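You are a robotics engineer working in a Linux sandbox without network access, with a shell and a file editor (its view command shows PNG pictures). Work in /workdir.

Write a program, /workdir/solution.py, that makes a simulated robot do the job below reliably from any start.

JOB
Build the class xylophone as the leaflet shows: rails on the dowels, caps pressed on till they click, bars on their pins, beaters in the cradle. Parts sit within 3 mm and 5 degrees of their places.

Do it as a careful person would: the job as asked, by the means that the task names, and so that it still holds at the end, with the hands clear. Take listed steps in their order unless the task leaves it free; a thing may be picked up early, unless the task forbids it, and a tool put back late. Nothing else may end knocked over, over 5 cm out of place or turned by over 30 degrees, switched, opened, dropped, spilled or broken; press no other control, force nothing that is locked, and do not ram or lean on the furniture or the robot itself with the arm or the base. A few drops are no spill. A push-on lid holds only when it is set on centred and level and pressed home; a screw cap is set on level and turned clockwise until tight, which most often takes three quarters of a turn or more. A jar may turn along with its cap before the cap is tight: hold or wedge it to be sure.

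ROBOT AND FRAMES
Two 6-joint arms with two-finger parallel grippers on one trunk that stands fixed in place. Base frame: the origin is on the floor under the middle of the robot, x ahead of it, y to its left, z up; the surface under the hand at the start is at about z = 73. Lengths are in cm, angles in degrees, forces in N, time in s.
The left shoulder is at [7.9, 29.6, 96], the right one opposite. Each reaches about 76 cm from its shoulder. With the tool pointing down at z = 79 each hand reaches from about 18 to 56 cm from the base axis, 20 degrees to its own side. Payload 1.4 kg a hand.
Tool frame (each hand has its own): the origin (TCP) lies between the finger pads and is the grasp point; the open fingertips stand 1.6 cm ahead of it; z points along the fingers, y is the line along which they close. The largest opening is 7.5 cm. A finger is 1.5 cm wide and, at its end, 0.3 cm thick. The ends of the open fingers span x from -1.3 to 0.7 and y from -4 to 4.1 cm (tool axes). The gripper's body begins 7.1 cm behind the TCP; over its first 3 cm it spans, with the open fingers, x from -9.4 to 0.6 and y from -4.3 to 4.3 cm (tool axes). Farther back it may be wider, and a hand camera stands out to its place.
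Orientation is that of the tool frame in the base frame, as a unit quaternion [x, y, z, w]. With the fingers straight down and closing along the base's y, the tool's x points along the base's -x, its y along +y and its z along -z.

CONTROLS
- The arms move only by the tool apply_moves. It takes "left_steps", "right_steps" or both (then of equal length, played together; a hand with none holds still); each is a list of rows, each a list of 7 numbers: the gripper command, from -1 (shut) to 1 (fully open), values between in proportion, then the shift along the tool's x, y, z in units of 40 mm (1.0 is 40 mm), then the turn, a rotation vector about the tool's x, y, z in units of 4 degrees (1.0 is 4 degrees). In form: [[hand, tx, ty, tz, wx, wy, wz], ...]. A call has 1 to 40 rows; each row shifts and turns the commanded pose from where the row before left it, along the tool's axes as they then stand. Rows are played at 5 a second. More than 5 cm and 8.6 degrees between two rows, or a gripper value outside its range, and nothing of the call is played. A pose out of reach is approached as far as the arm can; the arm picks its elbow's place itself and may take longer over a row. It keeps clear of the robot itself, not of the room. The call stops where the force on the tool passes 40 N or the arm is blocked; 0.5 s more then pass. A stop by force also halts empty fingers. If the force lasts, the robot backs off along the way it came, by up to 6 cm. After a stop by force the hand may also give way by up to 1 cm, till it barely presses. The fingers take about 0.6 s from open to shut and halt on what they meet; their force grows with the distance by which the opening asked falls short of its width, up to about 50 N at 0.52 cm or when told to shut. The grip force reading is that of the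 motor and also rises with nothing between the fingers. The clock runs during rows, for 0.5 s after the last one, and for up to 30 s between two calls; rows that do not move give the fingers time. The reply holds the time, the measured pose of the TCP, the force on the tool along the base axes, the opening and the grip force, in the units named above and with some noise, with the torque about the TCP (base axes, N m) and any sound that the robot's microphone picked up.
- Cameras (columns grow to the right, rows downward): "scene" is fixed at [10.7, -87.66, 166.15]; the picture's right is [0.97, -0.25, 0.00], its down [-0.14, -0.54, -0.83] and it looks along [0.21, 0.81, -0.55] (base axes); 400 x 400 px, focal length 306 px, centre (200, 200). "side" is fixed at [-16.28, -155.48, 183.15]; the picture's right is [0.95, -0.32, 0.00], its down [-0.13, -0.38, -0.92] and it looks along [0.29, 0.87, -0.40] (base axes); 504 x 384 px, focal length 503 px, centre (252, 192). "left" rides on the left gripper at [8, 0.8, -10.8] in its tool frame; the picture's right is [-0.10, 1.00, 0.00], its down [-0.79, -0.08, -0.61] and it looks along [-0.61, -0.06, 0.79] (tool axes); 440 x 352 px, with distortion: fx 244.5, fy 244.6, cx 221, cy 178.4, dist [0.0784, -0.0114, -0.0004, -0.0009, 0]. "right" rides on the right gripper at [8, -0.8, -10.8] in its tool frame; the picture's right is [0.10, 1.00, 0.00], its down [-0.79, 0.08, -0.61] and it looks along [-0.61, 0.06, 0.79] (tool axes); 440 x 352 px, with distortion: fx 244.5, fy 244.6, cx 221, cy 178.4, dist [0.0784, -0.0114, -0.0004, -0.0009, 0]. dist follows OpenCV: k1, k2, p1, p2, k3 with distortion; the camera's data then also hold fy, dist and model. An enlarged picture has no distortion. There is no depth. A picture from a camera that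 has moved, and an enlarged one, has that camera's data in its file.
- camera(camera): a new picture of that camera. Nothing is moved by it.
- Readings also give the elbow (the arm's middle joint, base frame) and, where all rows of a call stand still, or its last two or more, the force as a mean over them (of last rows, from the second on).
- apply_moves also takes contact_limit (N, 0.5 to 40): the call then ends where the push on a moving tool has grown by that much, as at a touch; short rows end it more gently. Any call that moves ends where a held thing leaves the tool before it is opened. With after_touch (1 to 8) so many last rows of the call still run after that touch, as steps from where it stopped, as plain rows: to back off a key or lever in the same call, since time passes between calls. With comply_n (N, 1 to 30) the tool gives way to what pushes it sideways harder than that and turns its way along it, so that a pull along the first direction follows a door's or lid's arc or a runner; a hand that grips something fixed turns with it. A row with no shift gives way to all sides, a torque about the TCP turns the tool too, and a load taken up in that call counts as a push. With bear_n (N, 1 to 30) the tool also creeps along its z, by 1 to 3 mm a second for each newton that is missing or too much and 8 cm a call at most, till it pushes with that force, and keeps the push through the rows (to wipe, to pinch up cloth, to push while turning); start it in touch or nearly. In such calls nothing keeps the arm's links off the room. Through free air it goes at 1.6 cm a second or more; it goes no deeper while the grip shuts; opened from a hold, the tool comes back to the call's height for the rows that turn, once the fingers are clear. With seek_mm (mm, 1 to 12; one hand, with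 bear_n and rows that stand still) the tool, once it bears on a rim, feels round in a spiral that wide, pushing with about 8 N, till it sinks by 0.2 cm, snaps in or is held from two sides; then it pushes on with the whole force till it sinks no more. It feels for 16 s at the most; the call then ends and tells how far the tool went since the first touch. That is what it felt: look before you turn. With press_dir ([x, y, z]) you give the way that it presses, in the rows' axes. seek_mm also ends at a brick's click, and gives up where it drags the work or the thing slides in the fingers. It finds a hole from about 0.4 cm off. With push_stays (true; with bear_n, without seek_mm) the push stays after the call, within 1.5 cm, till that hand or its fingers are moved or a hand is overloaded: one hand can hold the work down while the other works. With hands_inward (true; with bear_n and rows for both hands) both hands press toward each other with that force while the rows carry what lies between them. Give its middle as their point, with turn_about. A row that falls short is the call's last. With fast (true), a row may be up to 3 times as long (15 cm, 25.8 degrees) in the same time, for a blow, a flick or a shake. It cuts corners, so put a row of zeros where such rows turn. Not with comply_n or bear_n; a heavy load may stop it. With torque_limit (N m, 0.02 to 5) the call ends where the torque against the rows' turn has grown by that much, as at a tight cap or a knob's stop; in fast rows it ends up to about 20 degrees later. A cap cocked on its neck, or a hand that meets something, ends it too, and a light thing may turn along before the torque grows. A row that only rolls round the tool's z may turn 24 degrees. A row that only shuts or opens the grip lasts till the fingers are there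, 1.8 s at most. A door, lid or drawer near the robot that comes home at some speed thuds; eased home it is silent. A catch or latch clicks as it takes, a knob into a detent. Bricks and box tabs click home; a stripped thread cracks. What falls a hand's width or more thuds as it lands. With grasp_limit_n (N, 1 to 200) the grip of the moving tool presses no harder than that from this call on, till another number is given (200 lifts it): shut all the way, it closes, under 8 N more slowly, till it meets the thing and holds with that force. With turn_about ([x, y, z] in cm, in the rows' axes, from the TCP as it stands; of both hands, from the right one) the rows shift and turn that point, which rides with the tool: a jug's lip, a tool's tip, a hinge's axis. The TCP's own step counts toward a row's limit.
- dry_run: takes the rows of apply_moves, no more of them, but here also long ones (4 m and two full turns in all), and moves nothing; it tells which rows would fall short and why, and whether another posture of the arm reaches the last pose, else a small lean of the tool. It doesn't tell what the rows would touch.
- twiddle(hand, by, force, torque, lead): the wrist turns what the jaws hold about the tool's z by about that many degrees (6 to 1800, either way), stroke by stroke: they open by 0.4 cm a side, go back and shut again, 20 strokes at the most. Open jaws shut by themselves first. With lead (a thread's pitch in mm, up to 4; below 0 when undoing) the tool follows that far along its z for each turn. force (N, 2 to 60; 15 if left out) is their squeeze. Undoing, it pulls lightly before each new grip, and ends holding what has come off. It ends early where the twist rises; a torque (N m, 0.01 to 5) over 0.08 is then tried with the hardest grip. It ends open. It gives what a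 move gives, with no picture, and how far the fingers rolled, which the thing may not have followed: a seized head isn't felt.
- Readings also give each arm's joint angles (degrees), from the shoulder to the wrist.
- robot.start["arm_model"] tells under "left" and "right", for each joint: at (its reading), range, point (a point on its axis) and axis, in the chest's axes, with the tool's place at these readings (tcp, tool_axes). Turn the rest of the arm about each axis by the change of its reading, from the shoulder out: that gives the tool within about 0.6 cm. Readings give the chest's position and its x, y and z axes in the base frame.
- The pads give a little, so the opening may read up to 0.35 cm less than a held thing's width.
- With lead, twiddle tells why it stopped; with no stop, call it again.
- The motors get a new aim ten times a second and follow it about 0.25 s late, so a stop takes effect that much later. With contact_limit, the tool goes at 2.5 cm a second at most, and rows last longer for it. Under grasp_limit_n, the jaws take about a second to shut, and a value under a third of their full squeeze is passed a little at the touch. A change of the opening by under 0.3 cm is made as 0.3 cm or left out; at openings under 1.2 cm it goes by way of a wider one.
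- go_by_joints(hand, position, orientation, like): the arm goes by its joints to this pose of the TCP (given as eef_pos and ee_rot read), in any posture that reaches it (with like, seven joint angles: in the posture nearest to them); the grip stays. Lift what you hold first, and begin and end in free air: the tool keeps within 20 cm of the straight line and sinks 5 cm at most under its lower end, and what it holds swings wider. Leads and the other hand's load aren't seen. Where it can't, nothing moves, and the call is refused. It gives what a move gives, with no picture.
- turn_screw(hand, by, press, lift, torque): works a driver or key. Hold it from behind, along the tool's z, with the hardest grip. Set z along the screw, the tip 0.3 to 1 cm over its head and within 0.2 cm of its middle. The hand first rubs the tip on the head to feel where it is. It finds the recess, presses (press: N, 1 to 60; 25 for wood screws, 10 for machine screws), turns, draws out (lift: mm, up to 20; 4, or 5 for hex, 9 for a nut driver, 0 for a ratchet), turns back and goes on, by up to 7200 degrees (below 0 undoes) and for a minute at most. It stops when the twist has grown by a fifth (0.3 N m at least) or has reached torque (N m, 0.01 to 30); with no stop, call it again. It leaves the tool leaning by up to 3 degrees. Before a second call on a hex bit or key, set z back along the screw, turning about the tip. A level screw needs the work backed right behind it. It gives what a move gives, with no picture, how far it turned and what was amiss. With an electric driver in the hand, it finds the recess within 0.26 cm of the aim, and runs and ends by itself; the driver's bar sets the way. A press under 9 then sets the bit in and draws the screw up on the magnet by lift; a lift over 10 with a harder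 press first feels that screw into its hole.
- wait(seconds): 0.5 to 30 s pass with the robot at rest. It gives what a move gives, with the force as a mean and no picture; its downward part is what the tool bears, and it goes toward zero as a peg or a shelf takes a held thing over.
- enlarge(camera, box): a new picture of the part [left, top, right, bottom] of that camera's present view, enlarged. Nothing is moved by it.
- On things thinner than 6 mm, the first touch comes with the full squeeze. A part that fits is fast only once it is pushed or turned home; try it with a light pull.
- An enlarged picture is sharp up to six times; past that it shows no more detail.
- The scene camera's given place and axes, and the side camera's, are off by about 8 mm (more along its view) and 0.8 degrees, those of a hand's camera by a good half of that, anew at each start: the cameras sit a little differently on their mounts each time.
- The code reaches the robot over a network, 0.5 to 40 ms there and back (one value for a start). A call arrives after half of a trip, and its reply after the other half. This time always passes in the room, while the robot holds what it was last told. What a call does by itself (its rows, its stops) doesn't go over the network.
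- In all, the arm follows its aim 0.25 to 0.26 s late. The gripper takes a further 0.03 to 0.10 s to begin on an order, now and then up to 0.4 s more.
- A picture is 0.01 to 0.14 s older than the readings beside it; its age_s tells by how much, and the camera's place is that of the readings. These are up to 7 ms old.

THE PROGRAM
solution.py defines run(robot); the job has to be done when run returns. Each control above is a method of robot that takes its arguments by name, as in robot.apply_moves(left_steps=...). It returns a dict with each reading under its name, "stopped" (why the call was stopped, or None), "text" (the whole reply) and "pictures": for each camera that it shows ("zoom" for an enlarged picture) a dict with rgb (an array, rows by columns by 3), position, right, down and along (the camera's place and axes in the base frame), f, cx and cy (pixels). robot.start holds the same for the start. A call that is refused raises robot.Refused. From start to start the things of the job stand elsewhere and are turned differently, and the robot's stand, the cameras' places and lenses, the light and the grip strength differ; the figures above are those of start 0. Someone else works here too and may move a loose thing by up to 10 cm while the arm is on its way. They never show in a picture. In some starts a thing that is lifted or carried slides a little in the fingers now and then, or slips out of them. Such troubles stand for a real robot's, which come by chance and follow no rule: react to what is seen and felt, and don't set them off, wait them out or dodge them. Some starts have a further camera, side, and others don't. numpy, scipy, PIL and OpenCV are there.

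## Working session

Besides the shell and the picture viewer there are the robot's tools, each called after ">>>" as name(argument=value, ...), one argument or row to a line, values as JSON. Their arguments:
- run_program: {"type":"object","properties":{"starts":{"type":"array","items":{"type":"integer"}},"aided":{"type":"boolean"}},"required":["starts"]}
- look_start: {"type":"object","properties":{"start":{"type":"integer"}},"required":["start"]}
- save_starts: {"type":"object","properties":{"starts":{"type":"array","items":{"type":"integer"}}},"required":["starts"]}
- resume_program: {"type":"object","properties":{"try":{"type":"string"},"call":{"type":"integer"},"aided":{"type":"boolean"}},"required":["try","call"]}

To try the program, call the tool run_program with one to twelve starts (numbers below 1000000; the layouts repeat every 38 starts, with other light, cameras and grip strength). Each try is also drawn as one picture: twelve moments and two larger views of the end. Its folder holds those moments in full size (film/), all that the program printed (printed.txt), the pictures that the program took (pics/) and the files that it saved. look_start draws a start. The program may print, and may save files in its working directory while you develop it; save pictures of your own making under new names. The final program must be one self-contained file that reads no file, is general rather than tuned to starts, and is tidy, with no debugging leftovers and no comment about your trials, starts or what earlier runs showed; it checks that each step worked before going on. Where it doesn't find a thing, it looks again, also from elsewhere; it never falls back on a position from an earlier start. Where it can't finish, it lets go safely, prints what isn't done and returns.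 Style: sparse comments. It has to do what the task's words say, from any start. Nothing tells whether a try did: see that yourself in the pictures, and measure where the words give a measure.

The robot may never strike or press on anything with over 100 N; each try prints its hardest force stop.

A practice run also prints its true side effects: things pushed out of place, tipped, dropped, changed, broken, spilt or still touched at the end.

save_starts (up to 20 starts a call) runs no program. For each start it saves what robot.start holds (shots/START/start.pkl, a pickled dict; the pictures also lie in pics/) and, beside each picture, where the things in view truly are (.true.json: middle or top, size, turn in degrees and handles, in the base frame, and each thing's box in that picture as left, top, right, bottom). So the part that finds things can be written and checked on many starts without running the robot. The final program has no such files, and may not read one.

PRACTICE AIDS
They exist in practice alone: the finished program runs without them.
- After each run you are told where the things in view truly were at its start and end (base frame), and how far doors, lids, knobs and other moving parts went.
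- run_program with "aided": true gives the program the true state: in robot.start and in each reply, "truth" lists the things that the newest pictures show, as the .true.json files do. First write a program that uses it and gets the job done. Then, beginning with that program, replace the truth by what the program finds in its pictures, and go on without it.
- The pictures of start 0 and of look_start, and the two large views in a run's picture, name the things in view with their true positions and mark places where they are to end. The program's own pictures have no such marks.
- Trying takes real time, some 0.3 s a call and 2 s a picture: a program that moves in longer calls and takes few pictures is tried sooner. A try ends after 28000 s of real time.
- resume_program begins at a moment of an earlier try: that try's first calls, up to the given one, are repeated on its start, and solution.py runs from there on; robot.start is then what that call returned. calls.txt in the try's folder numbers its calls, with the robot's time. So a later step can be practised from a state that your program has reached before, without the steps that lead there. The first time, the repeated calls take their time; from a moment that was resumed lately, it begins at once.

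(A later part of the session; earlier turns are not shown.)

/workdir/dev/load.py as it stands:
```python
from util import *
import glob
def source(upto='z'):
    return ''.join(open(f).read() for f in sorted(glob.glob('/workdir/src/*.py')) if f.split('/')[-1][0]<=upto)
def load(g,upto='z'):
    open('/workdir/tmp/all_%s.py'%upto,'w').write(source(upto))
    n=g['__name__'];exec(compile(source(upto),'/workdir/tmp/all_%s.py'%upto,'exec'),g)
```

```bash
cd /workdir; cat src/h_job.py; cat dev/dbg.py; cat dev/build.py; ls runs | tail -30
```

```text
# ---------------------------------------------------------------- the job

class Job:
    def __init__(self, robot):
        self.kit = Kit()
        self.eyes = Eyes(self.kit)
        self.arms = [Arm(robot, "left"), Arm(robot, "right")]
        self.shunned = []

    def home(self, arm):
        return tool((26, 47 * arm.side, 95), 40 * DEG * arm.side, 10 * DEG)

    def park(self, arm):
        if np.linalg.norm(arm.T[:3, 3] - self.home(arm)[:3, 3]) > 8:
            arm.run(route(self.kit, arm, self.home(arm)))

    def find_bearings(self, arm):
        """Finds how the arm's camera sits, and then where the box is."""
        found = []
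        for T in [self.home(arm)] + [tool((x, y * arm.side, 95), 0, 5 * DEG) for x, y in ((30, 35), (30, 25), (38, 42))]:
            arm.swing(T)
            found.append(self.eyes.find_camera(arm))
            if found[-1][0] > 0.8:
                break
        arm.eye = max(found, key=lambda f: f[0])[1]
        for x, y in ((30, 8), (34, 20), (34, -4), (40, 10), (30, 32)):
            arm.swing(tool((x, y * arm.side, 97), 0, 5 * DEG))
            if self.eyes.find_box(arm):
                return
        raise Trouble("the box isn't seen")

    def travel(self, arm, goal, opening=0):
        self.park(self.arms[arm is self.arms[0]])
        if 0 < opening < arm.opening:
            arm.fingers(opening)
        arm.run(route(self.kit, arm, goal))
        if opening > arm.opening:
            arm.fingers(opening)
        arm.anchor()

    def look_at(self, point, height=19, least=0.78, part=None):
        """Looks at the point from above: for all that is missing, or closely at one part."""
        arm = self.arms[int(point[1] < self.kit.T[1, 3])]
        goal = view(arm, point, height)
        if goal is not None:
            with contextlib.suppress(Trouble):
                self.travel(arm, goal, 7.5)
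                if part:
                    self.eyes.see_lying(arm, part, around=True)
                else:
                    self.eyes.scan(arm, self.eyes.look(arm), least)

    def read_letters(self, part):
        """Looks at a bar that stands on its edge from both sides, to tell its top from its underside."""
        for side in (1, -1):
            if part.kind in BARS and part.T is not None and abs(part.T[2, 1]) > 0.7:
                self.look_at(apply(part.T, part.mark) + side * 11 * unit(part.T[:3, 2] * (1, 1, 0)), 14, part=part)

    def survey(self):
        for arm in self.arms:
            arm.swing(self.home(arm))
        for arm in self.arms:
            self.find_bearings(arm)
            for x, y in ((-16, 8), (-15, 30), (9, 35)):
                self.look_at(apply(self.kit.T, (x, y * arm.side, 0)))
            self.park(arm)

    def search(self, parts):
        """Looks all over till these parts are found: first where one was last, and in the end from closer by."""
        grid = [(19, 32), (5, 48), (-17, 46), (-22, 26), (-23, 6), (-6, 8), (6, 8), (-4, 28)]
        points = [apply(self.kit.T, (x, y * side, 0)) for x, y in grid for side in (-1, 1)]
        last = [np.r_[p.last[:2], self.kit.T[2, 3]] for p in parts if p.T is None and p.last is not None][:1]
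        if last:
            points = last + sorted(points, key=lambda point: np.linalg.norm(point - last[0]))
        for (height, least), point in itertools.product(((19, 0.72), (13, 0.6)), points):
            if all(p.T is not None for p in parts):
                return
            self.look_at(point, height, least)
        for part in parts:
            part.last = None

    def find_again(self, arm, part, around=True):
        """Looks at the part that the arm has come for; it may have been moved meanwhile."""
        before = part.T
        if not self.eyes.see_lying(arm, part, around) and around:
            part.lose(before[:3, 3])
            raise Trouble(f"the {part.name} isn't where it was")
        part.T = min(part.T @ part.turns, key=lambda T: np.linalg.norm(diff(T, before)[3:]))
        if np.linalg.norm(diff(part.T, before) * (1, 1, 1, 10, 10, 10)) > 1.2:
            raise Trouble(f"the {part.name} has moved")

    def pick(self, part, arm, grip):
        mark, approach = apply(part.T, part.mark), grip.pose @ pose(Y * (grip.spares[0] - grip.spares[1]) / 2)
        hover = shifted(part.T @ approach, Z * HOVER)
        outlook = view(arm, mark, 15) if hidden(arm, hover, mark) else None
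        self.travel(arm, hover if outlook is None else outlook, grip.width + grip.spares.sum())
        self.find_again(arm, part)
        if outlook is not None:
            self.travel(arm, shifted(part.T @ approach, Z * HOVER))
            self.eyes.look(arm)
        self.shunned.append((part, arm, grip.pose))
        arm.line(shifted(part.T @ approach, Z * 1.8), 0.7)
        if not arm.lower(part.T @ approach):
            raise Trouble(f"the fingers don't get down around the {part.name}")
        self.find_again(arm, part, around=False)
        held = inv(part.T) @ arm.T
        held = held @ pose(Y * apply(inv(held) @ grip.pose, Z * PAD)[1])
        arm.fingers(0)
        if not (grip.width - 0.45 if grip.square else 0.6) < arm.gap < grip.width + 0.2:
            part.lose()
            raise Trouble(f"the fingers didn't close on the {part.name}")
        arm.holds, arm.grip, arm.width = part, held, arm.gap
        arm.rise(2.5)

    def offset(self, arm, target):
        return arm.holds.misses(arm.T @ inv(arm.grip), target)

    def check_hold(self, arm, target):
        if not (abs(arm.gap - arm.width) < 0.3 and self.eyes.see_held(arm, target)):
            raise Trouble(f"the {arm.holds.name} isn't seen between the fingers")
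        if arm.slack(target @ arm.grip) < 0:
            raise Trouble(f"the {arm.holds.name} has slid in the fingers")

    def sink(self, arm, target, guide):
        """Lets the held part down onto its pins or dowels and leans on it lightly; tells whether it slid over them."""
        def height():
            return self.offset(arm, target)[:, 2].mean()

        arm.lower(shifted(target @ arm.grip, Z * (guide - 0.5)), free=False)
        for force in (3, 6):
            if height() > guide - 0.4:
                arm.bear(-Z * force)
        return height() < guide - 0.4

    def lower_onto(self, arm, target):
        """Brings the held part down over its pins or dowels, as far as it goes freely."""
        guide = arm.holds.guide
        self.check_hold(arm, target)
        if np.abs(self.offset(arm, shifted(target, Z * (guide + 2)))).max() > 0.8:
            arm.line(shifted(target @ arm.grip, Z * (guide + 2)), 0.7)
        for aside in [(0, 0, 0)] * 3 + [rot(Z * a * DEG) @ X * 0.15 for a in (0, 180, 90, 270)]:
            aim = shifted(target, aside)
            arm.lower(shifted(aim @ arm.grip, Z * (guide + 0.6)))
            self.check_hold(arm, target)
            if self.sink(arm, aim, guide):
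                arm.lower(target @ arm.grip, free=False)
                self.check_hold(arm, target)
                miss = np.abs(self.offset(arm, target))
                if miss[:, :2].max() < 0.45 and miss[:, 2].max() < 0.8:
                    return
            arm.rise(guide + 1.5 - self.offset(arm, target)[:, 2].min())
        raise Trouble(f"the {arm.holds.name} doesn't go on")

    def press(self, arm):
        """Presses down harder and harder till it clicks, or the hand begins to tip."""
        start = arm.T
        with contextlib.suppress(Trouble):
            for force in (10, 16, 21, 25, 29, 33, 37, 41):
                if not arm.clicked and np.linalg.norm(diff(arm.T, start)[3:]) < 5 * DEG:
                    arm.bear(-Z * force)
        arm.bear(-Z * 0)

    def let_go(self, arm):
        """Opens and rises; a hand that leans sideways first draws its lower finger out from under the part."""
        arm.holds = None
        arm.fingers(arm.gap + 0.5)
        if abs(arm.T[2, 1]) > 0.3:
            arm.line(arm.T @ pose(-Z * 2.5), 0.7)
        arm.rise(HOVER)

    def put_on(self, arm, target):
        part, arm.clicked = arm.holds, False
        self.travel(arm, shifted(target @ arm.grip, Z * (part.guide + 2)))
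        self.lower_onto(arm, target)
        if part.kind == "cap":
            self.press(arm)
        part.T = target
        self.let_go(arm)
        if part.kind == "cap":
            fitted = arm.clicked
        else:
            relief = Relief(self.kit.obstacles())
            arm.fingers(next((w for w in (6, 4.5, 3) if relief.gaps(arm.T, hand_cloud(w), 0.5) > 0.5), arm.opening))
            fitted = self.eyes.see_lying(arm, part) and (np.abs(part.misses(part.T, target)) < (0.35, 0.35, 0.45)).all()
        if not fitted:
            raise Trouble(f"the {part.name} isn't seated")
        part.T, part.fitted = target, True

    def set_down(self, arm, spot):
        part = arm.holds
        self.travel(arm, shifted(spot @ arm.grip, Z * HOVER))
        seen = self.eyes.see_held(arm, spot)
        arm.line(shifted(spot @ arm.grip, Z * 1.2), 0.7)
        arm.lower(shifted(spot @ arm.grip, -Z * 0.1), free=False)
        part.T = spot
        if not (seen and part.upright(spot)):
            part.lose()
        self.let_go(arm)

    def recover(self, arm):
        """Gets the hand empty and clear again after a step that went wrong."""
        for _ in range(3):
            with contextlib.suppress(Trouble):
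                if arm.holds:
                    arm.fingers(0)
                    if arm.gap < 0.5:
                        arm.holds.lose(arm.T[:3, 3])
                        arm.holds = None
                if arm.holds:
                    self.set_down(arm, nearest_spot(self.kit, arm))
                elif arm.T[2, 3] < self.kit.T[2, 3] + 11:
                    arm.fingers(max(arm.opening, arm.gap + 0.5))
                    arm.rise(HOVER)
                return
        raise Trouble(f"the {arm.hand} arm doesn't get clear")

    def choose(self, kind, targets):
        """The part of this kind that is easiest to bring to the targets, and its next move."""
        parts = [p for p in self.kit.parts if p.kind == kind and not p.fitted]
        for _ in range(3):
            self.search(parts + [p for p in self.kit.parts if p.last is not None])
            self.read_letters(parts[0])
            known = [p for p in parts if p.T is not None]
            if not known:
                raise Trouble(f"the {parts[0].name} isn't found")
            there = [p for p in known if (np.abs(apply(inv(self.kit.T), p.T[:3, 3])[:2]) < (11, 17)).all()]
            moves = [(p, plan(self.kit, self.arms, p, targets, [s[1:] for s in self.shunned if s[0] is p]))
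                     for p in there or known]
            if any(move for _, move in moves):
                return min((m for m in moves if m[1]), key=lambda m: m[1].cost)
            for part in there or known:
                part.lose()
        raise Trouble(f"the {parts[0].name} can't be taken where it lies")

    def fit(self, kind, place):
        targets = self.kit.T @ place @ Part(kind).turns
        self.shunned = []
        for _ in range(16):
            part, move = self.choose(kind, targets)
            try:
                self.pick(part, move.arm, move.grip)
                if any(np.allclose(move.target, T) for T in targets):
                    return self.put_on(move.arm, move.target)
                self.set_down(move.arm, move.target)
            except Trouble:
                self.recover(move.arm)
        raise Trouble(f"the {part.name} doesn't get to its place")

    def build(self):
        self.survey()
        self.search(self.kit.parts)
        for kind, place in self.kit.steps():
            self.fit(kind, place)

    def finish(self):
        for arm in self.arms:
            with contextlib.suppress(Trouble):
                if self.kit.T is not None:
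                    self.recover(arm)
                    self.park(arm)


def run(robot):
    job = Job(robot)
    try:
        job.build()
    except Trouble as trouble:
        left = ", ".join(part.name for part in job.kit.parts if not part.fitted)
        print(f"Not finished: {trouble}. Still to be fitted: {left}.")
    job.finish()
import pickle,time,traceback,os
np.set_printoptions(precision=2,suppress=True,linewidth=200)
SN=open('snaps.pkl','wb');LOG=open('log.txt','w');STATE=dict(t=0,n=0,calls=0,truth={},last=[]);SAVE=[]
def log(*a):
    print('[%d %.0f]'%(STATE['calls'],STATE['t']),*a,file=LOG,flush=True)
class Spy:
    def __init__(s,r): s.r=r;s.start=r.start;s.Refused=r.Refused;s.take(r.start)
    def take(s,r):
        STATE['t']=r.get('time',STATE['t'])
        if r.get('truth'): STATE['last']=r['truth']
        odd={k:v for k,v in r.items() if not k.startswith(('left_','right_','chest','time','text','pictures','truth','arm_model')) and 'times; it has' not in k and 'joints allow' not in k and 'head pan' not in k and not(k=='stopped' and v is None)}
        odd.pop('stops so far',0)
        if odd: log('   REPLY',odd)
    def __getattr__(s,n):
        f=getattr(s.r,n)
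        def g(**k):
            STATE['calls']+=1;r=f(**k);s.take(r);return r
        return g
def d6(d): return '%s %s'%(d[:3],d[3:]/DEG)
def overlay(pic,C,group,others,im=None,col=(0,255,0)):
    im=np.ascontiguousarray(pic.rgb[:,:,::-1]).copy() if im is None else im
    V=inv(C);P,n,st=outline(pic,[(a,V@T) for a,T in group],[(a,V@T) for a,T in others],5)
    for (u,v),k in zip(pic.project(P),st.any(1)): cv2.circle(im,(int(u*8+.5),int(v*8+.5)),4,col if k else (255,255,0),-1,cv2.LINE_AA,3)
    return im
def tr(part,T):
    """truth minus estimate of the part's middle"""
    lo=np.min([s.low for s in part.shape],0);hi=np.max([s.high for s in part.shape],0);c=apply(T,(lo+hi)/2)
    ts=[t for t in STATE['last'] if part.kind in t['name'].split()]
    if not ts: return ''
    t=min(ts,key=lambda t:np.linalg.norm(np.array(t['centre'])-c))
    return 'truth-est %s yaw %.0f/%.1f tilt %s'%(np.array(t['centre'])-c,t['yaw'],yaw_of(T)/DEG,t['tilt'])
def wrapm(cls,name):
    def deco(f):
        old=getattr(cls,name)
        setattr(cls,name,lambda s,*a,**k:f(old,s,*a,**k))
    return deco
_Match=Match
class Match(_Match):
    def __init__(s,*a):
        _Match.__init__(s,*a);STATE['match']=s
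@wrapm(Eyes,'find_arm')
def _(old,s,arm,pics):
    snap=pickle.dumps(dict(truth=STATE['last'],call=STATE['calls'],side=arm.side,cal=(arm.cal.x,arm.cal.P),q=arm.q,eye=arm.eye,gap=arm.gap,grip=arm.grip,holds=s.kit.parts.index(arm.holds) if arm.holds else None,kit=s.kit.T,parts=[(p.T,p.fitted) for p in s.kit.parts],pics=[(p.f,p.centre,p.read[:3,3]) for p in pics]));SN.write(snap);SN.flush()
    T=arm.T;ok=old(s,arm,pics);m=STATE['match']
    log('  reg',arm.hand[0],'OK' if ok else 'FAIL','%.2f/%d'%(m.share,m.count),d6(diff(arm.T,T)),'sd',np.sqrt(np.diag(arm.cal.doubt(arm.q)))[:3]);STATE['pics']=pics
    if not ok: shot(s,arm,pics,None,None,'regfail')
    return ok
def shot(s,arm,pics,part,T,tag):
    ims=[]
    for p in pics:
        im=overlay(p,arm.T@arm.eye,s.kit.landmarks(),s.hand(arm,arm.T)+s.kit.others(arm.holds))
        if part: im=overlay(p,arm.T@arm.eye,[(part.shape,T)],s.kit.landmarks()+s.kit.others(part,arm.holds)+s.hand(arm,arm.T,False),im,(255,0,255))
        ims.append(im)
    im=np.hstack(ims);n='%04d_%s'%(STATE['calls'],tag);cv2.putText(im,n,(4,345),0,.5,(0,255,255),1);cv2.imwrite('v'+n+'.jpg',im)
@wrapm(Eyes,'see_lying')
def _(old,s,arm,part,*a,**k):
    T=part.T;STATE['shares']=[];ok=old(s,arm,part,*a,**k);F=T if part.T is None else part.T
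    log('  see lying',part.kind,'%d'%ok,STATE['shares'][:1],STATE.pop('det',''),d6(diff(F,T)),'box',apply(inv(s.kit.T),F[:3,3]),'tilt %.1f'%(np.arccos(min(1,F[2,2]))/DEG),tr(part,F));shot(s,arm,STATE['pics'],part,F,'lying_'+part.kind)
    return ok
@wrapm(Eyes,'see_held')
def _(old,s,arm,tg):
    G=arm.grip;part=arm.holds;STATE['shares']=[];ok=old(s,arm,tg);F=arm.T@inv(arm.grip)
    log('  see held',part.kind,'%d'%ok,STATE['shares'],d6(diff(F,arm.T@inv(G))),'box',apply(inv(s.kit.T),F[:3,3]),'tilt %.1f'%(np.arccos(min(1,F[2,2]))/DEG));shot(s,arm,STATE['pics'],part,F,'held_'+part.kind)
    return ok
STATE['shares']=[]
@wrapm(Eyes,'match')
def _(old,s,*a):
    r=old(s,*a);STATE['shares'].append(round(float(r[1]),2));return r
@wrapm(Eyes,'detect')
def _(old,s,arm,pics,part):
    T,sure=old(s,arm,pics,part)
    if sure>.55:
        log('  detect',part.kind,'%.2f'%sure,'box',apply(inv(s.kit.T),T[:3,3]),'up',T[2,:3],tr(part,T))
        if STATE.get('looks',0)>=6: shot(s,arm,pics[:1],part,T,'det_'+part.kind)
    return T,sure
@wrapm(Arm,'step')
def _(old,s,goal,*a):
    q=s.q;old(s,goal,*a);log('     step z %.2f'%s.T[2,3],d6(diff(s.T,goal)),'F',s.force.round(0),'| aim',(s.aim-q)/DEG,'went',(s.q-q)/DEG)
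@wrapm(Arm,'bear')
def _(old,s,f,*a):
    old(s,f,*a);log('     bear',f,s.T[:3,3],'F',s.force,'gap',s.gap,'CLICK' if s.clicked else '')
@wrapm(Arm,'fingers')
def _(old,s,o):
    old(s,o);log('  fingers %.2f -> %.2f'%(o,s.gap))
@wrapm(Job,'choose')
def _(old,s,*a):
    t0=time.process_time();part,m=old(s,*a)
    T=part.T@m.grip.pose;log('PICK',part.kind,m.arm.hand,'at',part.T[:3,3],'up',part.T[2,:3],'pitch %.0f yaw %.0f cost %.1f open %.1f+%.1f'%(np.arcsin(-T[2,0])/DEG,np.arctan2(-T[0,1],T[1,1])/DEG,m.cost,m.grip.width,m.grip.spares.sum()),'to',m.target[:3,3],'up',m.target[2,:3],'cpu %.0f'%(time.process_time()-t0));return part,m
@wrapm(Job,'put_on')
def _(old,s,arm,T):
    log('PUT',arm.holds.kind,apply(inv(s.kit.T),T[:3,3]));return old(s,arm,T)
@wrapm(Job,'set_down')
def _(old,s,arm,T):
    log('SET',arm.holds.kind,apply(inv(s.kit.T),T[:3,3]));STATE['notes'].append('set%d'%(np.arccos(min(1,T[2,2]))/DEG+.5));return old(s,arm,T)
STATE['notes']=[]
def _ti(s,*a):
    Exception.__init__(s,*a);log('TROUBLE',*a);STATE['notes'].append('[%d %s]'%(STATE['calls'],str(a[0]).replace('the ','')[:46]))
Trouble.__init__=_ti
@wrapm(Job,'look_at')
def _(old,s,p,*a,**k):
    log('LOOK',apply(inv(s.kit.T),p),*a);old(s,p,*a,**k);STATE['looks']=STATE.get('looks',0)+1;log('   missing',[q.kind for q in s.kit.parts if q.T is None])
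@wrapm(Part,'lose')
def _(old,s,*a):
    log('LOSE',s.kind);STATE['notes'].append('lose '+s.kind);old(s,*a)
@wrapm(Eyes,'find_camera')
def _(old,s,arm):
    r=old(s,arm);log('eye',arm.hand,'%.2f'%r[0],d6(diff(r[1],arm.mount)));return r
@wrapm(Job,'fit')
def _(old,s,kind,place):
    STATE['notes'].append(kind[:3]+'@%d'%STATE['calls']);old(s,kind,place)
_run=run
def run(robot):
    t0=time.time()
    try: _run(Spy(robot))
    except Exception: print('CRASH',traceback.format_exc(-1)[-330:]);log(traceback.format_exc())
    finally: print(' '.join(STATE['notes']),'| looks',STATE.get('looks'),'real %.0f'%(time.time()-t0))
JL=open('joints.txt','w')
@wrapm(Arm,'note')
def _(old,s,r):
    q=s.q;old(s,r);h=s.hand+'_'
    if q is not None: JL.write(' '.join('%.5f'%v for v in np.r_[STATE['calls'],s.side,r['time'],s.holds is not None,q,s.aim,s.q,r[h+'ft_force'],r[h+'moment'],r[h+'joint angles'],r[h+'eef_pos'],r[h+'ee_rot']])+'\n');JL.flush()
import sys,glob
src=''.join(open(f).read() for f in sorted(glob.glob('/workdir/src/*.py')))
for t in sys.argv[1:]: src+='\n\n'+open('/workdir/dev/%s.py'%t).read()
compile(src,'solution.py','exec')
open('/workdir/solution.py','w').write(src);print(len(src.splitlines()),'lines')
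026_start166
026_start169
026_start173
026_start176
026_start180
026_start181
026_start184
026_start186
026_start189
027_start192
027_start193
027_start194
027_start197
027_start199
027_start201
027_start205
027_start208
027_start212
027_start213
027_start215
027_start221
028_start184
028_start189
028_start228
028_start241
028_start247
028_start252
028_start255
028_start256
028_start257
```

```bash
cd /workdir; cat dev/lg.sh; cat dev/replay.py; cat dev/pic.py | head -30; cat dev/mont.py; ls runs/028_start228 | grep -v '^v0' | head -30; grep -v 'step z\|bear\|  reg ' runs/028_start228/log.txt | awk -F'[][ ]' '$2>=800 && $2<=1000' | cut -c1-220
```

```text
#!/bin/bash
# lg.sh run from to [all]
f=$(ls -d /workdir/runs/$1*/ | head -1)log.txt
if [ -z "$4" ]; then awk -F'[][ ]' -v a=$2 -v b=$3 '$2>=a&&$2<=b' $f | grep -v "step z" | cut -c1-190; else awk -F'[][ ]' -v a=$2 -v b=$3 '$2>=a&&$2<=b' $f | cut -c1-220; fi
"""rebuilds the state at each look of a run"""
import os;os.environ['OMP_NUM_THREADS']='1'
import sys,glob,json,pickle,time
sys.path.insert(0,'/workdir/dev')
from load import *
load(globals(),'z')
from PIL import Image
np.set_printoptions(precision=2,suppress=True,linewidth=200)
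class Run:
    def __init__(s,name):
        s.d=d=glob.glob('/workdir/runs/%s*/'%name)[0];s.snaps=[];f=open(d+'snaps.pkl','rb')
        while True:
            try: s.snaps.append(pickle.load(f))
            except Exception: break
        calls=[int(l.split()[0]) for l in open(d+'calls.txt') if 'enlarge' in l]
        s.files=dict(zip(calls,sorted(glob.glob(d+'pics/*_zoom.png'),key=lambda f:int(os.path.basename(f).split('_')[0]))))
    def pic(s,c):
        f=s.files[c];j=json.load(open(f[:-3]+'json'));j['rgb']=np.array(Image.open(f).convert('RGB'));return Picture(j)
    def at(s,call,reg=True):
        return s.make([x for x in s.snaps if x['call']<=call][-1],reg)
    def make(s,x,reg=True):
        kit=Kit();kit.T=x['kit']
        for p,(T,fit) in zip(kit.parts,x['parts']): p.T,p.fitted=T,fit
        a=Arm.__new__(Arm);a.side=x['side'];a.hand='left' if a.side>0 else 'right';a.cal=Calibration(a.side);a.cal.x,a.cal.P=(v.copy() for v in x['cal'])
        a.q,a.eye,a.gap,a.grip=x['q'],x['eye'],x['gap'],x['grip'];a.opening=a.gap;a.holds=None if x['holds'] is None else kit.parts[x['holds']]
        n=len(x['pics']);pics=[s.pic(c) for c in range(x['call']-n+1,x['call']+1)]
        for p,(f,c,_) in zip(pics,x['pics']): p.f,p.centre=f,c
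        def photo(point=None,zoom=1.):
            w=pics[0]
            if point is None: return w
            uv=w.project(apply(inv(a.T@a.eye),point));c=x['call']+1
            while c in s.files:
                z=s.pic(c);c+=1
                if abs(z.f/w.f-zoom)<.3 and np.abs(z.project(apply(inv(a.T@a.eye),point))-z.size/2).max()<100: return z
            half=w.size/2/zoom;m=np.clip(uv+.5,half,w.size-half);o=m-half
            rgb=cv2.warpAffine(w.rgb,np.array([[zoom,0,(.5-o[0])*zoom-.5],[0,zoom,(.5-o[1])*zoom-.5]]),tuple(map(int,w.size)),flags=cv2.INTER_CUBIC)
            cx,cy=(w.centre+.5-o)*zoom
            return Picture(dict(rgb=rgb,f=w.f*zoom,cx=cx,cy=cy,position=w.read[:3,3],right=w.read[:3,0],down=w.read[:3,1],along=w.read[:3,2]))
        a.photo=photo;e=Eyes(kit)
        if reg: e.find_arm(a,pics)
        return e,a,pics
def overlay(pic,C,group,others,im=None,col=(0,255,0)):
    im=np.ascontiguousarray(pic.rgb[:,:,::-1]).copy() if im is None else im
    V=inv(C);P,n,st=outline(pic,[(a,V@T) for a,T in group],[(a,V@T) for a,T in others],5)
    for (u,v),k in zip(pic.project(P),st.any(1)): cv2.circle(im,(int(u*8+.5),int(v*8+.5)),4,col if k else (255,255,0),-1,cv2.LINE_AA,3)
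    return im
def sheet(ims,cols,out='/workdir/tmp/a.png',scale=1):
    ims=list(ims);ims+=[ims[0]*0]*(-len(ims)%cols);im=np.vstack([np.hstack(ims[i:i+cols]) for i in range(0,len(ims),cols)]);cv2.imwrite(out,cv2.resize(im,None,fx=scale,fy=scale,interpolation=cv2.INTER_AREA))
# pic.py run call... -> picture file for those calls (pictures are numbered by the tool's own count)
import sys,glob,json,os
d=glob.glob('/workdir/runs/%s*/'%sys.argv[1])[0]
calls=[int(l.split()[0]) for l in open(d+'calls.txt') if 'enlarge' in l];pics=sorted(glob.glob(d+'pics/*_zoom.png'),key=lambda f:int(os.path.basename(f).split('_')[0]))
for c in map(int,sys.argv[2:]):
    k=max(i for i,x in enumerate(calls) if x<=c);print(pics[k] if k<len(pics) else 'none%d/%d'%(k,len(pics)))
import sys, cv2, numpy as np
def mont(files, out, cols=3, scale=1.0):
    ims=[cv2.imread(f) if isinstance(f,str) else f for f in files]
    ims=[cv2.resize(i,None,fx=scale,fy=scale,interpolation=cv2.INTER_CUBIC) for i in ims]
    h=max(i.shape[0] for i in ims); w=max(i.shape[1] for i in ims)
    rows=(len(ims)+cols-1)//cols
    M=np.zeros((rows*h,cols*w,3),np.uint8)
    for k,i in enumerate(ims):
        M[k//cols*h:k//cols*h+i.shape[0],k%cols*w:k%cols*w+i.shape[1]]=i
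        if isinstance(files[k],str):
            t=files[k].split('/'); t=(t[-3]+'/' if len(t)>2 else '')+t[-1]
            cv2.putText(M,t[-34:],(k%cols*w+3,k//cols*h+12),0,0.4,(0,255,255),1)
    cv2.imwrite(out,M)
if __name__=='__main__':
    mont(sys.argv[4:],sys.argv[1],int(sys.argv[2]),float(sys.argv[3]))
calls.txt
film
film.png
joints.txt
log.txt
pics
printed.txt
snaps.pkl
solution.py
v1041_det_beater.jpg
v1057_det_beater.jpg
v1063_lying_beater.jpg
v1070_det_beater.jpg
v1098_regfail.jpg
v1156_det_beater.jpg
v1162_lying_beater.jpg
v1169_det_beater.jpg
v1197_regfail.jpg
v1239_det_beater.jpg
v1245_lying_beater.jpg
v1256_det_beater.jpg
v1280_regfail.jpg
v1323_det_beater.jpg
v1329_lying_beater.jpg
v1337_det_beater.jpg
v1337_lying_beater.jpg
v1345_held_beater.jpg
v1352_held_beater.jpg
v1359_held_beater.jpg
v1365_lying_beater.jpg
[804 957]   see lying beater 1 [0.81]  [ 0.02 -0.02  0.05] [0.   0.07 0.04] box [ 0.19 40.2   1.95] tilt 0.1 truth-est [ 0.37  1.5  -0.05] yaw 91/-0.0 tilt 90
[813 964]   see lying beater 1 [0.83]  [-0.05  0.01  0.04] [0.   0.07 0.07] box [ 0.14 40.21  1.99] tilt 0.1 truth-est [ 0.42  1.49 -0.09] yaw 91/0.0 tilt 90
[814 966]   fingers 0.00 -> 0.95
[815 967] PUT beater [-5.98  0.    2.65]
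[820 977]   see held beater 1 [1.0] [0.01 0.   0.04] [ 0.31 -0.   -0.15] box [-6.17 -0.08  5.66] tilt 0.1
[827 981]   see held beater 1 [1.0] [ 0.  0. -0.] [-0.03  0.   -0.01] box [-5.95 -0.12  4.39] tilt 0.5
[835 987]   see held beater 1 [1.0] [ 0.  0. -0.] [-0.16  0.   -0.03] box [-6.    0.04  2.76] tilt 0.6
[836 988]   fingers 1.45 -> 1.46
[838 992]   fingers 4.50 -> 4.45
[841 993]   see lying beater 1 [0.89]  [-0.03  0.   -0.05] [-0.19 -0.    0.01] box [-6.01  0.    2.6 ] tilt 0.2 truth-est [0.41 1.64 0.1 ] yaw 0/-90.0 tilt 90
[841 993] PICK beater right at [ 43.58 -42.72  76.04] up [0. 0. 1.] pitch 10 yaw -0 cost 2.2 open 1.1+1.5 to [ 32.51 -26.52  75.02] up [0.03 0.   1.  ] cpu 0
[843 1002]   fingers 2.60 -> 2.58
[848 1007]   see lying beater 1 [0.81]  [ 0.1  -0.03 -0.  ] [-0.   -0.01  0.26] box [  0.18 -40.25   1.84] tilt 0.0 truth-est [0.28 1.55 0.06] yaw 91/0.1 tilt 90
[858 1014]   see lying beater 1 [0.8]  [ 0.03 -0.04 -0.02] [ 0.   -0.02 -0.  ] box [  0.22 -40.29   1.82] tilt 0.1 truth-est [0.24 1.59 0.08] yaw 91/0.1 tilt 90
[859 1016]   fingers 0.00 -> 0.95
[860 1018] SET beater [-10.99 -24.02   0.82]
[865 1026]   see held beater 1 [0.86] [-0.01 -0.01 -0.05] [-0.   -0.    0.06] box [-10.96 -23.93   5.41] tilt 1.4
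[870 1032]   fingers 1.45 -> 1.46
[871 1035] PICK beater right at [ 32.51 -26.52  75.02] up [0.03 0.   1.  ] pitch 10 yaw -60 cost 0.1 open 1.1+1.5 to [34.32 -2.5  76.85] up [0. 0. 1.] cpu 0
[874 1045]   fingers 2.60 -> 2.55
[878 1047]   see lying beater 0 [0.39]  [0. 0. 0.] [0. 0. 0.] box [-10.99 -24.02   0.82] tilt 1.9 truth-est [-0.09  1.09  0.05] yaw 35/120.0 tilt 88
[878 1047] LOSE beater
[878 1047] TROUBLE the beater isn't where it was
[879 1049]   fingers 3.05 -> 3.05
[880 1051] LOOK [-10.99 -24.02   0.  ] 19 0.72
[882 1056]   fingers 7.50 -> 7.50
[885 1058]   detect beater 0.55 box [-11.9  -24.66   0.82] up [0.03 0.   1.  ] truth-est [0.79 1.71 0.06] yaw 35/117.6 tilt 88
[885 1058]    missing ['beater']
[885 1058] LOOK [ -4. -28.   0.] 19 0.72
[889 1063]   detect beater 0.56 box [-11.38 -24.41   1.13] up [ 0. -0.  1.] truth-est [ 0.31  1.48 -0.23] yaw 35/120.5 tilt 88
[889 1063]    missing ['beater']
[889 1063] LOOK [-22. -26.   0.] 19 0.72
[893 1069]    missing ['beater']
[893 1069] LOOK [-6. -8.  0.] 19 0.72
[897 1074]    missing ['beater']
[897 1074] LOOK [-23.  -6.   0.] 19 0.72
[901 1079]    missing ['beater']
[901 1079] LOOK [-17. -46.   0.] 19 0.72
[905 1087]    missing ['beater']
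[905 1087] LOOK [ 6. -8.  0.] 19 0.72
[909 1094]    missing ['beater']
[909 1094] LOOK [  5. -48.   0.] 19 0.72
[913 1100]    missing ['beater']
[913 1100] LOOK [ 19. -32.   0.] 19 0.72
[917 1105]    missing ['beater']
[917 1105] LOOK [-23.   6.   0.] 19 0.72
[920 1114]   fingers 7.50 -> 7.45
[923 1116]    missing ['beater']
[923 1116] LOOK [-6.  8.  0.] 19 0.72
[927 1122]    missing ['beater']
[927 1122] LOOK [6. 8. 0.] 19 0.72
[931 1128]    missing ['beater']
[931 1128] LOOK [-22.  26.   0.] 19 0.72
[935 1134]    missing ['beater']
[935 1134] LOOK [-4. 28.  0.] 19 0.72
[939 1139]    missing ['beater']
[939 1139] LOOK [19. 32.  0.] 19 0.72
[943 1145]    missing ['beater']
[943 1145] LOOK [-17.  46.   0.] 19 0.72
[947 1151]    missing ['beater']
[947 1151] LOOK [ 5. 48.  0.] 19 0.72
[951 1157]    missing ['beater']
[951 1157] LOOK [-10.99 -24.02   0.  ] 13 0.6
[956 1166]   detect beater 0.63 box [-11.41 -24.46   1.14] up [ 0. -0.  1.] truth-est [ 0.34  1.53 -0.24] yaw 35/120.0 tilt 88
[956 1166]    missing []
[956 1166] PICK beater right at [ 32.09 -26.96  75.34] up [ 0. -0.  1.] pitch 10 yaw -60 cost 0.1 open 1.1+1.5 to [34.32 -2.5  76.85] up [0. 0. 1.] cpu 15
[957 1169]   fingers 2.60 -> 2.66
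[962 1174]   see lying beater 0 [0.46]  [0. 0. 0.] [0. 0. 0.] box [-11.41 -24.46   1.14] tilt 0.0 truth-est [ 0.34  1.53 -0.24] yaw 35/120.0 tilt 88
[962 1174] LOSE beater
[962 1174] TROUBLE the beater isn't where it was
[963 1176]   fingers 3.16 -> 3.14
[964 1178] LOOK [-11.41 -24.46   0.  ] 19 0.72
[966 1183]   fingers 7.50 -> 7.50
[969 1185]   detect beater 0.57 box [-11.91 -24.64   0.8 ] up [0.03 0.   1.  ] truth-est [0.8  1.69 0.07] yaw 35/117.6 tilt 88
[969 1185]    missing ['beater']
[969 1185] LOOK [ -4. -28.   0.] 19 0.72
[974 1192]   detect beater 0.59 box [-11.34 -24.37   0.81] up [ 0.03 -0.    1.  ] truth-est [0.27 1.45 0.06] yaw 35/120.9 tilt 88
[974 1192]    missing ['beater']
[974 1192] LOOK [-22. -26.   0.] 19 0.72
[978 1197]    missing ['beater']
[978 1197] LOOK [-6. -8.  0.] 19 0.72
[982 1202]    missing ['beater']
[982 1202] LOOK [-23.  -6.   0.] 19 0.72
[986 1208]    missing ['beater']
[986 1208] LOOK [-17. -46.   0.] 19 0.72
[990 1215]    missing ['beater']
[990 1215] LOOK [ 6. -8.  0.] 19 0.72
[995 1223]    missing ['beater']
[995 1223] LOOK [  5. -48.   0.] 19 0.72
[999 1230]    missing ['beater']
[999 1230] LOOK [ 19. -32.   0.] 19 0.72
```

```bash
cd /workdir/runs/028_start228; ls v08[6-9]* v09[5-7]*; python3 ../../dev/mont.py /workdir/tmp/a.png 2 1 v0865* v0878_lying* v0962_lying* v1337_lying* v1365_lying* v0841_lying*; grep -v 'step z\|bear\|  reg ' log.txt | awk -F'[][ ]' '$2>=1320' | cut -c1-220
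```

```text
v0865_held_beater.jpg
v0878_lying_beater.jpg
v0885_det_beater.jpg
v0889_det_beater.jpg
v0956_det_beater.jpg
v0962_lying_beater.jpg
v0969_det_beater.jpg
v0974_det_beater.jpg
[1323 1700]   detect beater 0.67 box [-11.31 -24.4    0.83] up [ 0.03 -0.    1.  ] truth-est [0.24 1.47 0.05] yaw 35/120.6 tilt 88
[1323 1700]    missing []
[1323 1700] PICK beater right at [ 32.19 -26.9   75.03] up [ 0.03 -0.    1.  ] pitch 10 yaw -59 cost 0.1 open 1.1+1.5 to [34.32 -2.5  76.85] up [0. 0. 1.] cpu 11
[1324 1702]   fingers 2.60 -> 2.66
[1329 1708]   see lying beater 1 [0.53]  [-0.2   0.05 -0.02] [ 0.03  0.03 -0.22] box [-11.51 -24.34   0.81] tilt 1.9 truth-est [0.44 1.42 0.06] yaw 35/120.4 tilt 88
[1337 1714]   detect beater 0.74 box [-11.46 -24.37   1.13] up [0. 0. 1.] truth-est [ 0.38  1.44 -0.23] yaw 35/120.0 tilt 88
[1337 1714]   see lying beater 1 [0.73]  [ 0.05 -0.01  0.  ] [ 0.01  0.02 -0.36] box [-11.46 -24.36   0.81] tilt 2.0 truth-est [0.38 1.43 0.06] yaw 35/120.1 tilt 88
[1338 1717]   fingers 0.00 -> 0.95
[1339 1718] PUT beater [-9.18  0.    2.65]
[1345 1730]   see held beater 1 [0.61, 0.6, 0.61] [-0.01  0.01  0.  ] [-0.3   0.    0.05] box [-9.18 -0.09  5.54] tilt 0.5
[1352 1735]   see held beater 1 [0.71, 0.68, 0.7] [-0.   -0.    0.01] [-0.16 -0.    0.04] box [-9.27 -0.05  4.19] tilt 0.4
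[1359 1740]   see held beater 1 [0.82] [-0.   -0.02  0.03] [-0.15 -0.    0.01] box [-9.32 -0.13  2.72] tilt 0.4
[1360 1741]   fingers 1.45 -> 1.46
[1362 1744]   fingers 6.00 -> 5.99
[1365 1745]   see lying beater 1 [0.88]  [-0.11 -0.11  0.11] [ 0.16  0.   -0.01] box [-9.29 -0.11  2.76] tilt 0.2 truth-est [ 0.39  1.46 -0.05] yaw 180/-90.0 tilt 90
[1366 1747]   fingers 6.49 -> 6.50
```

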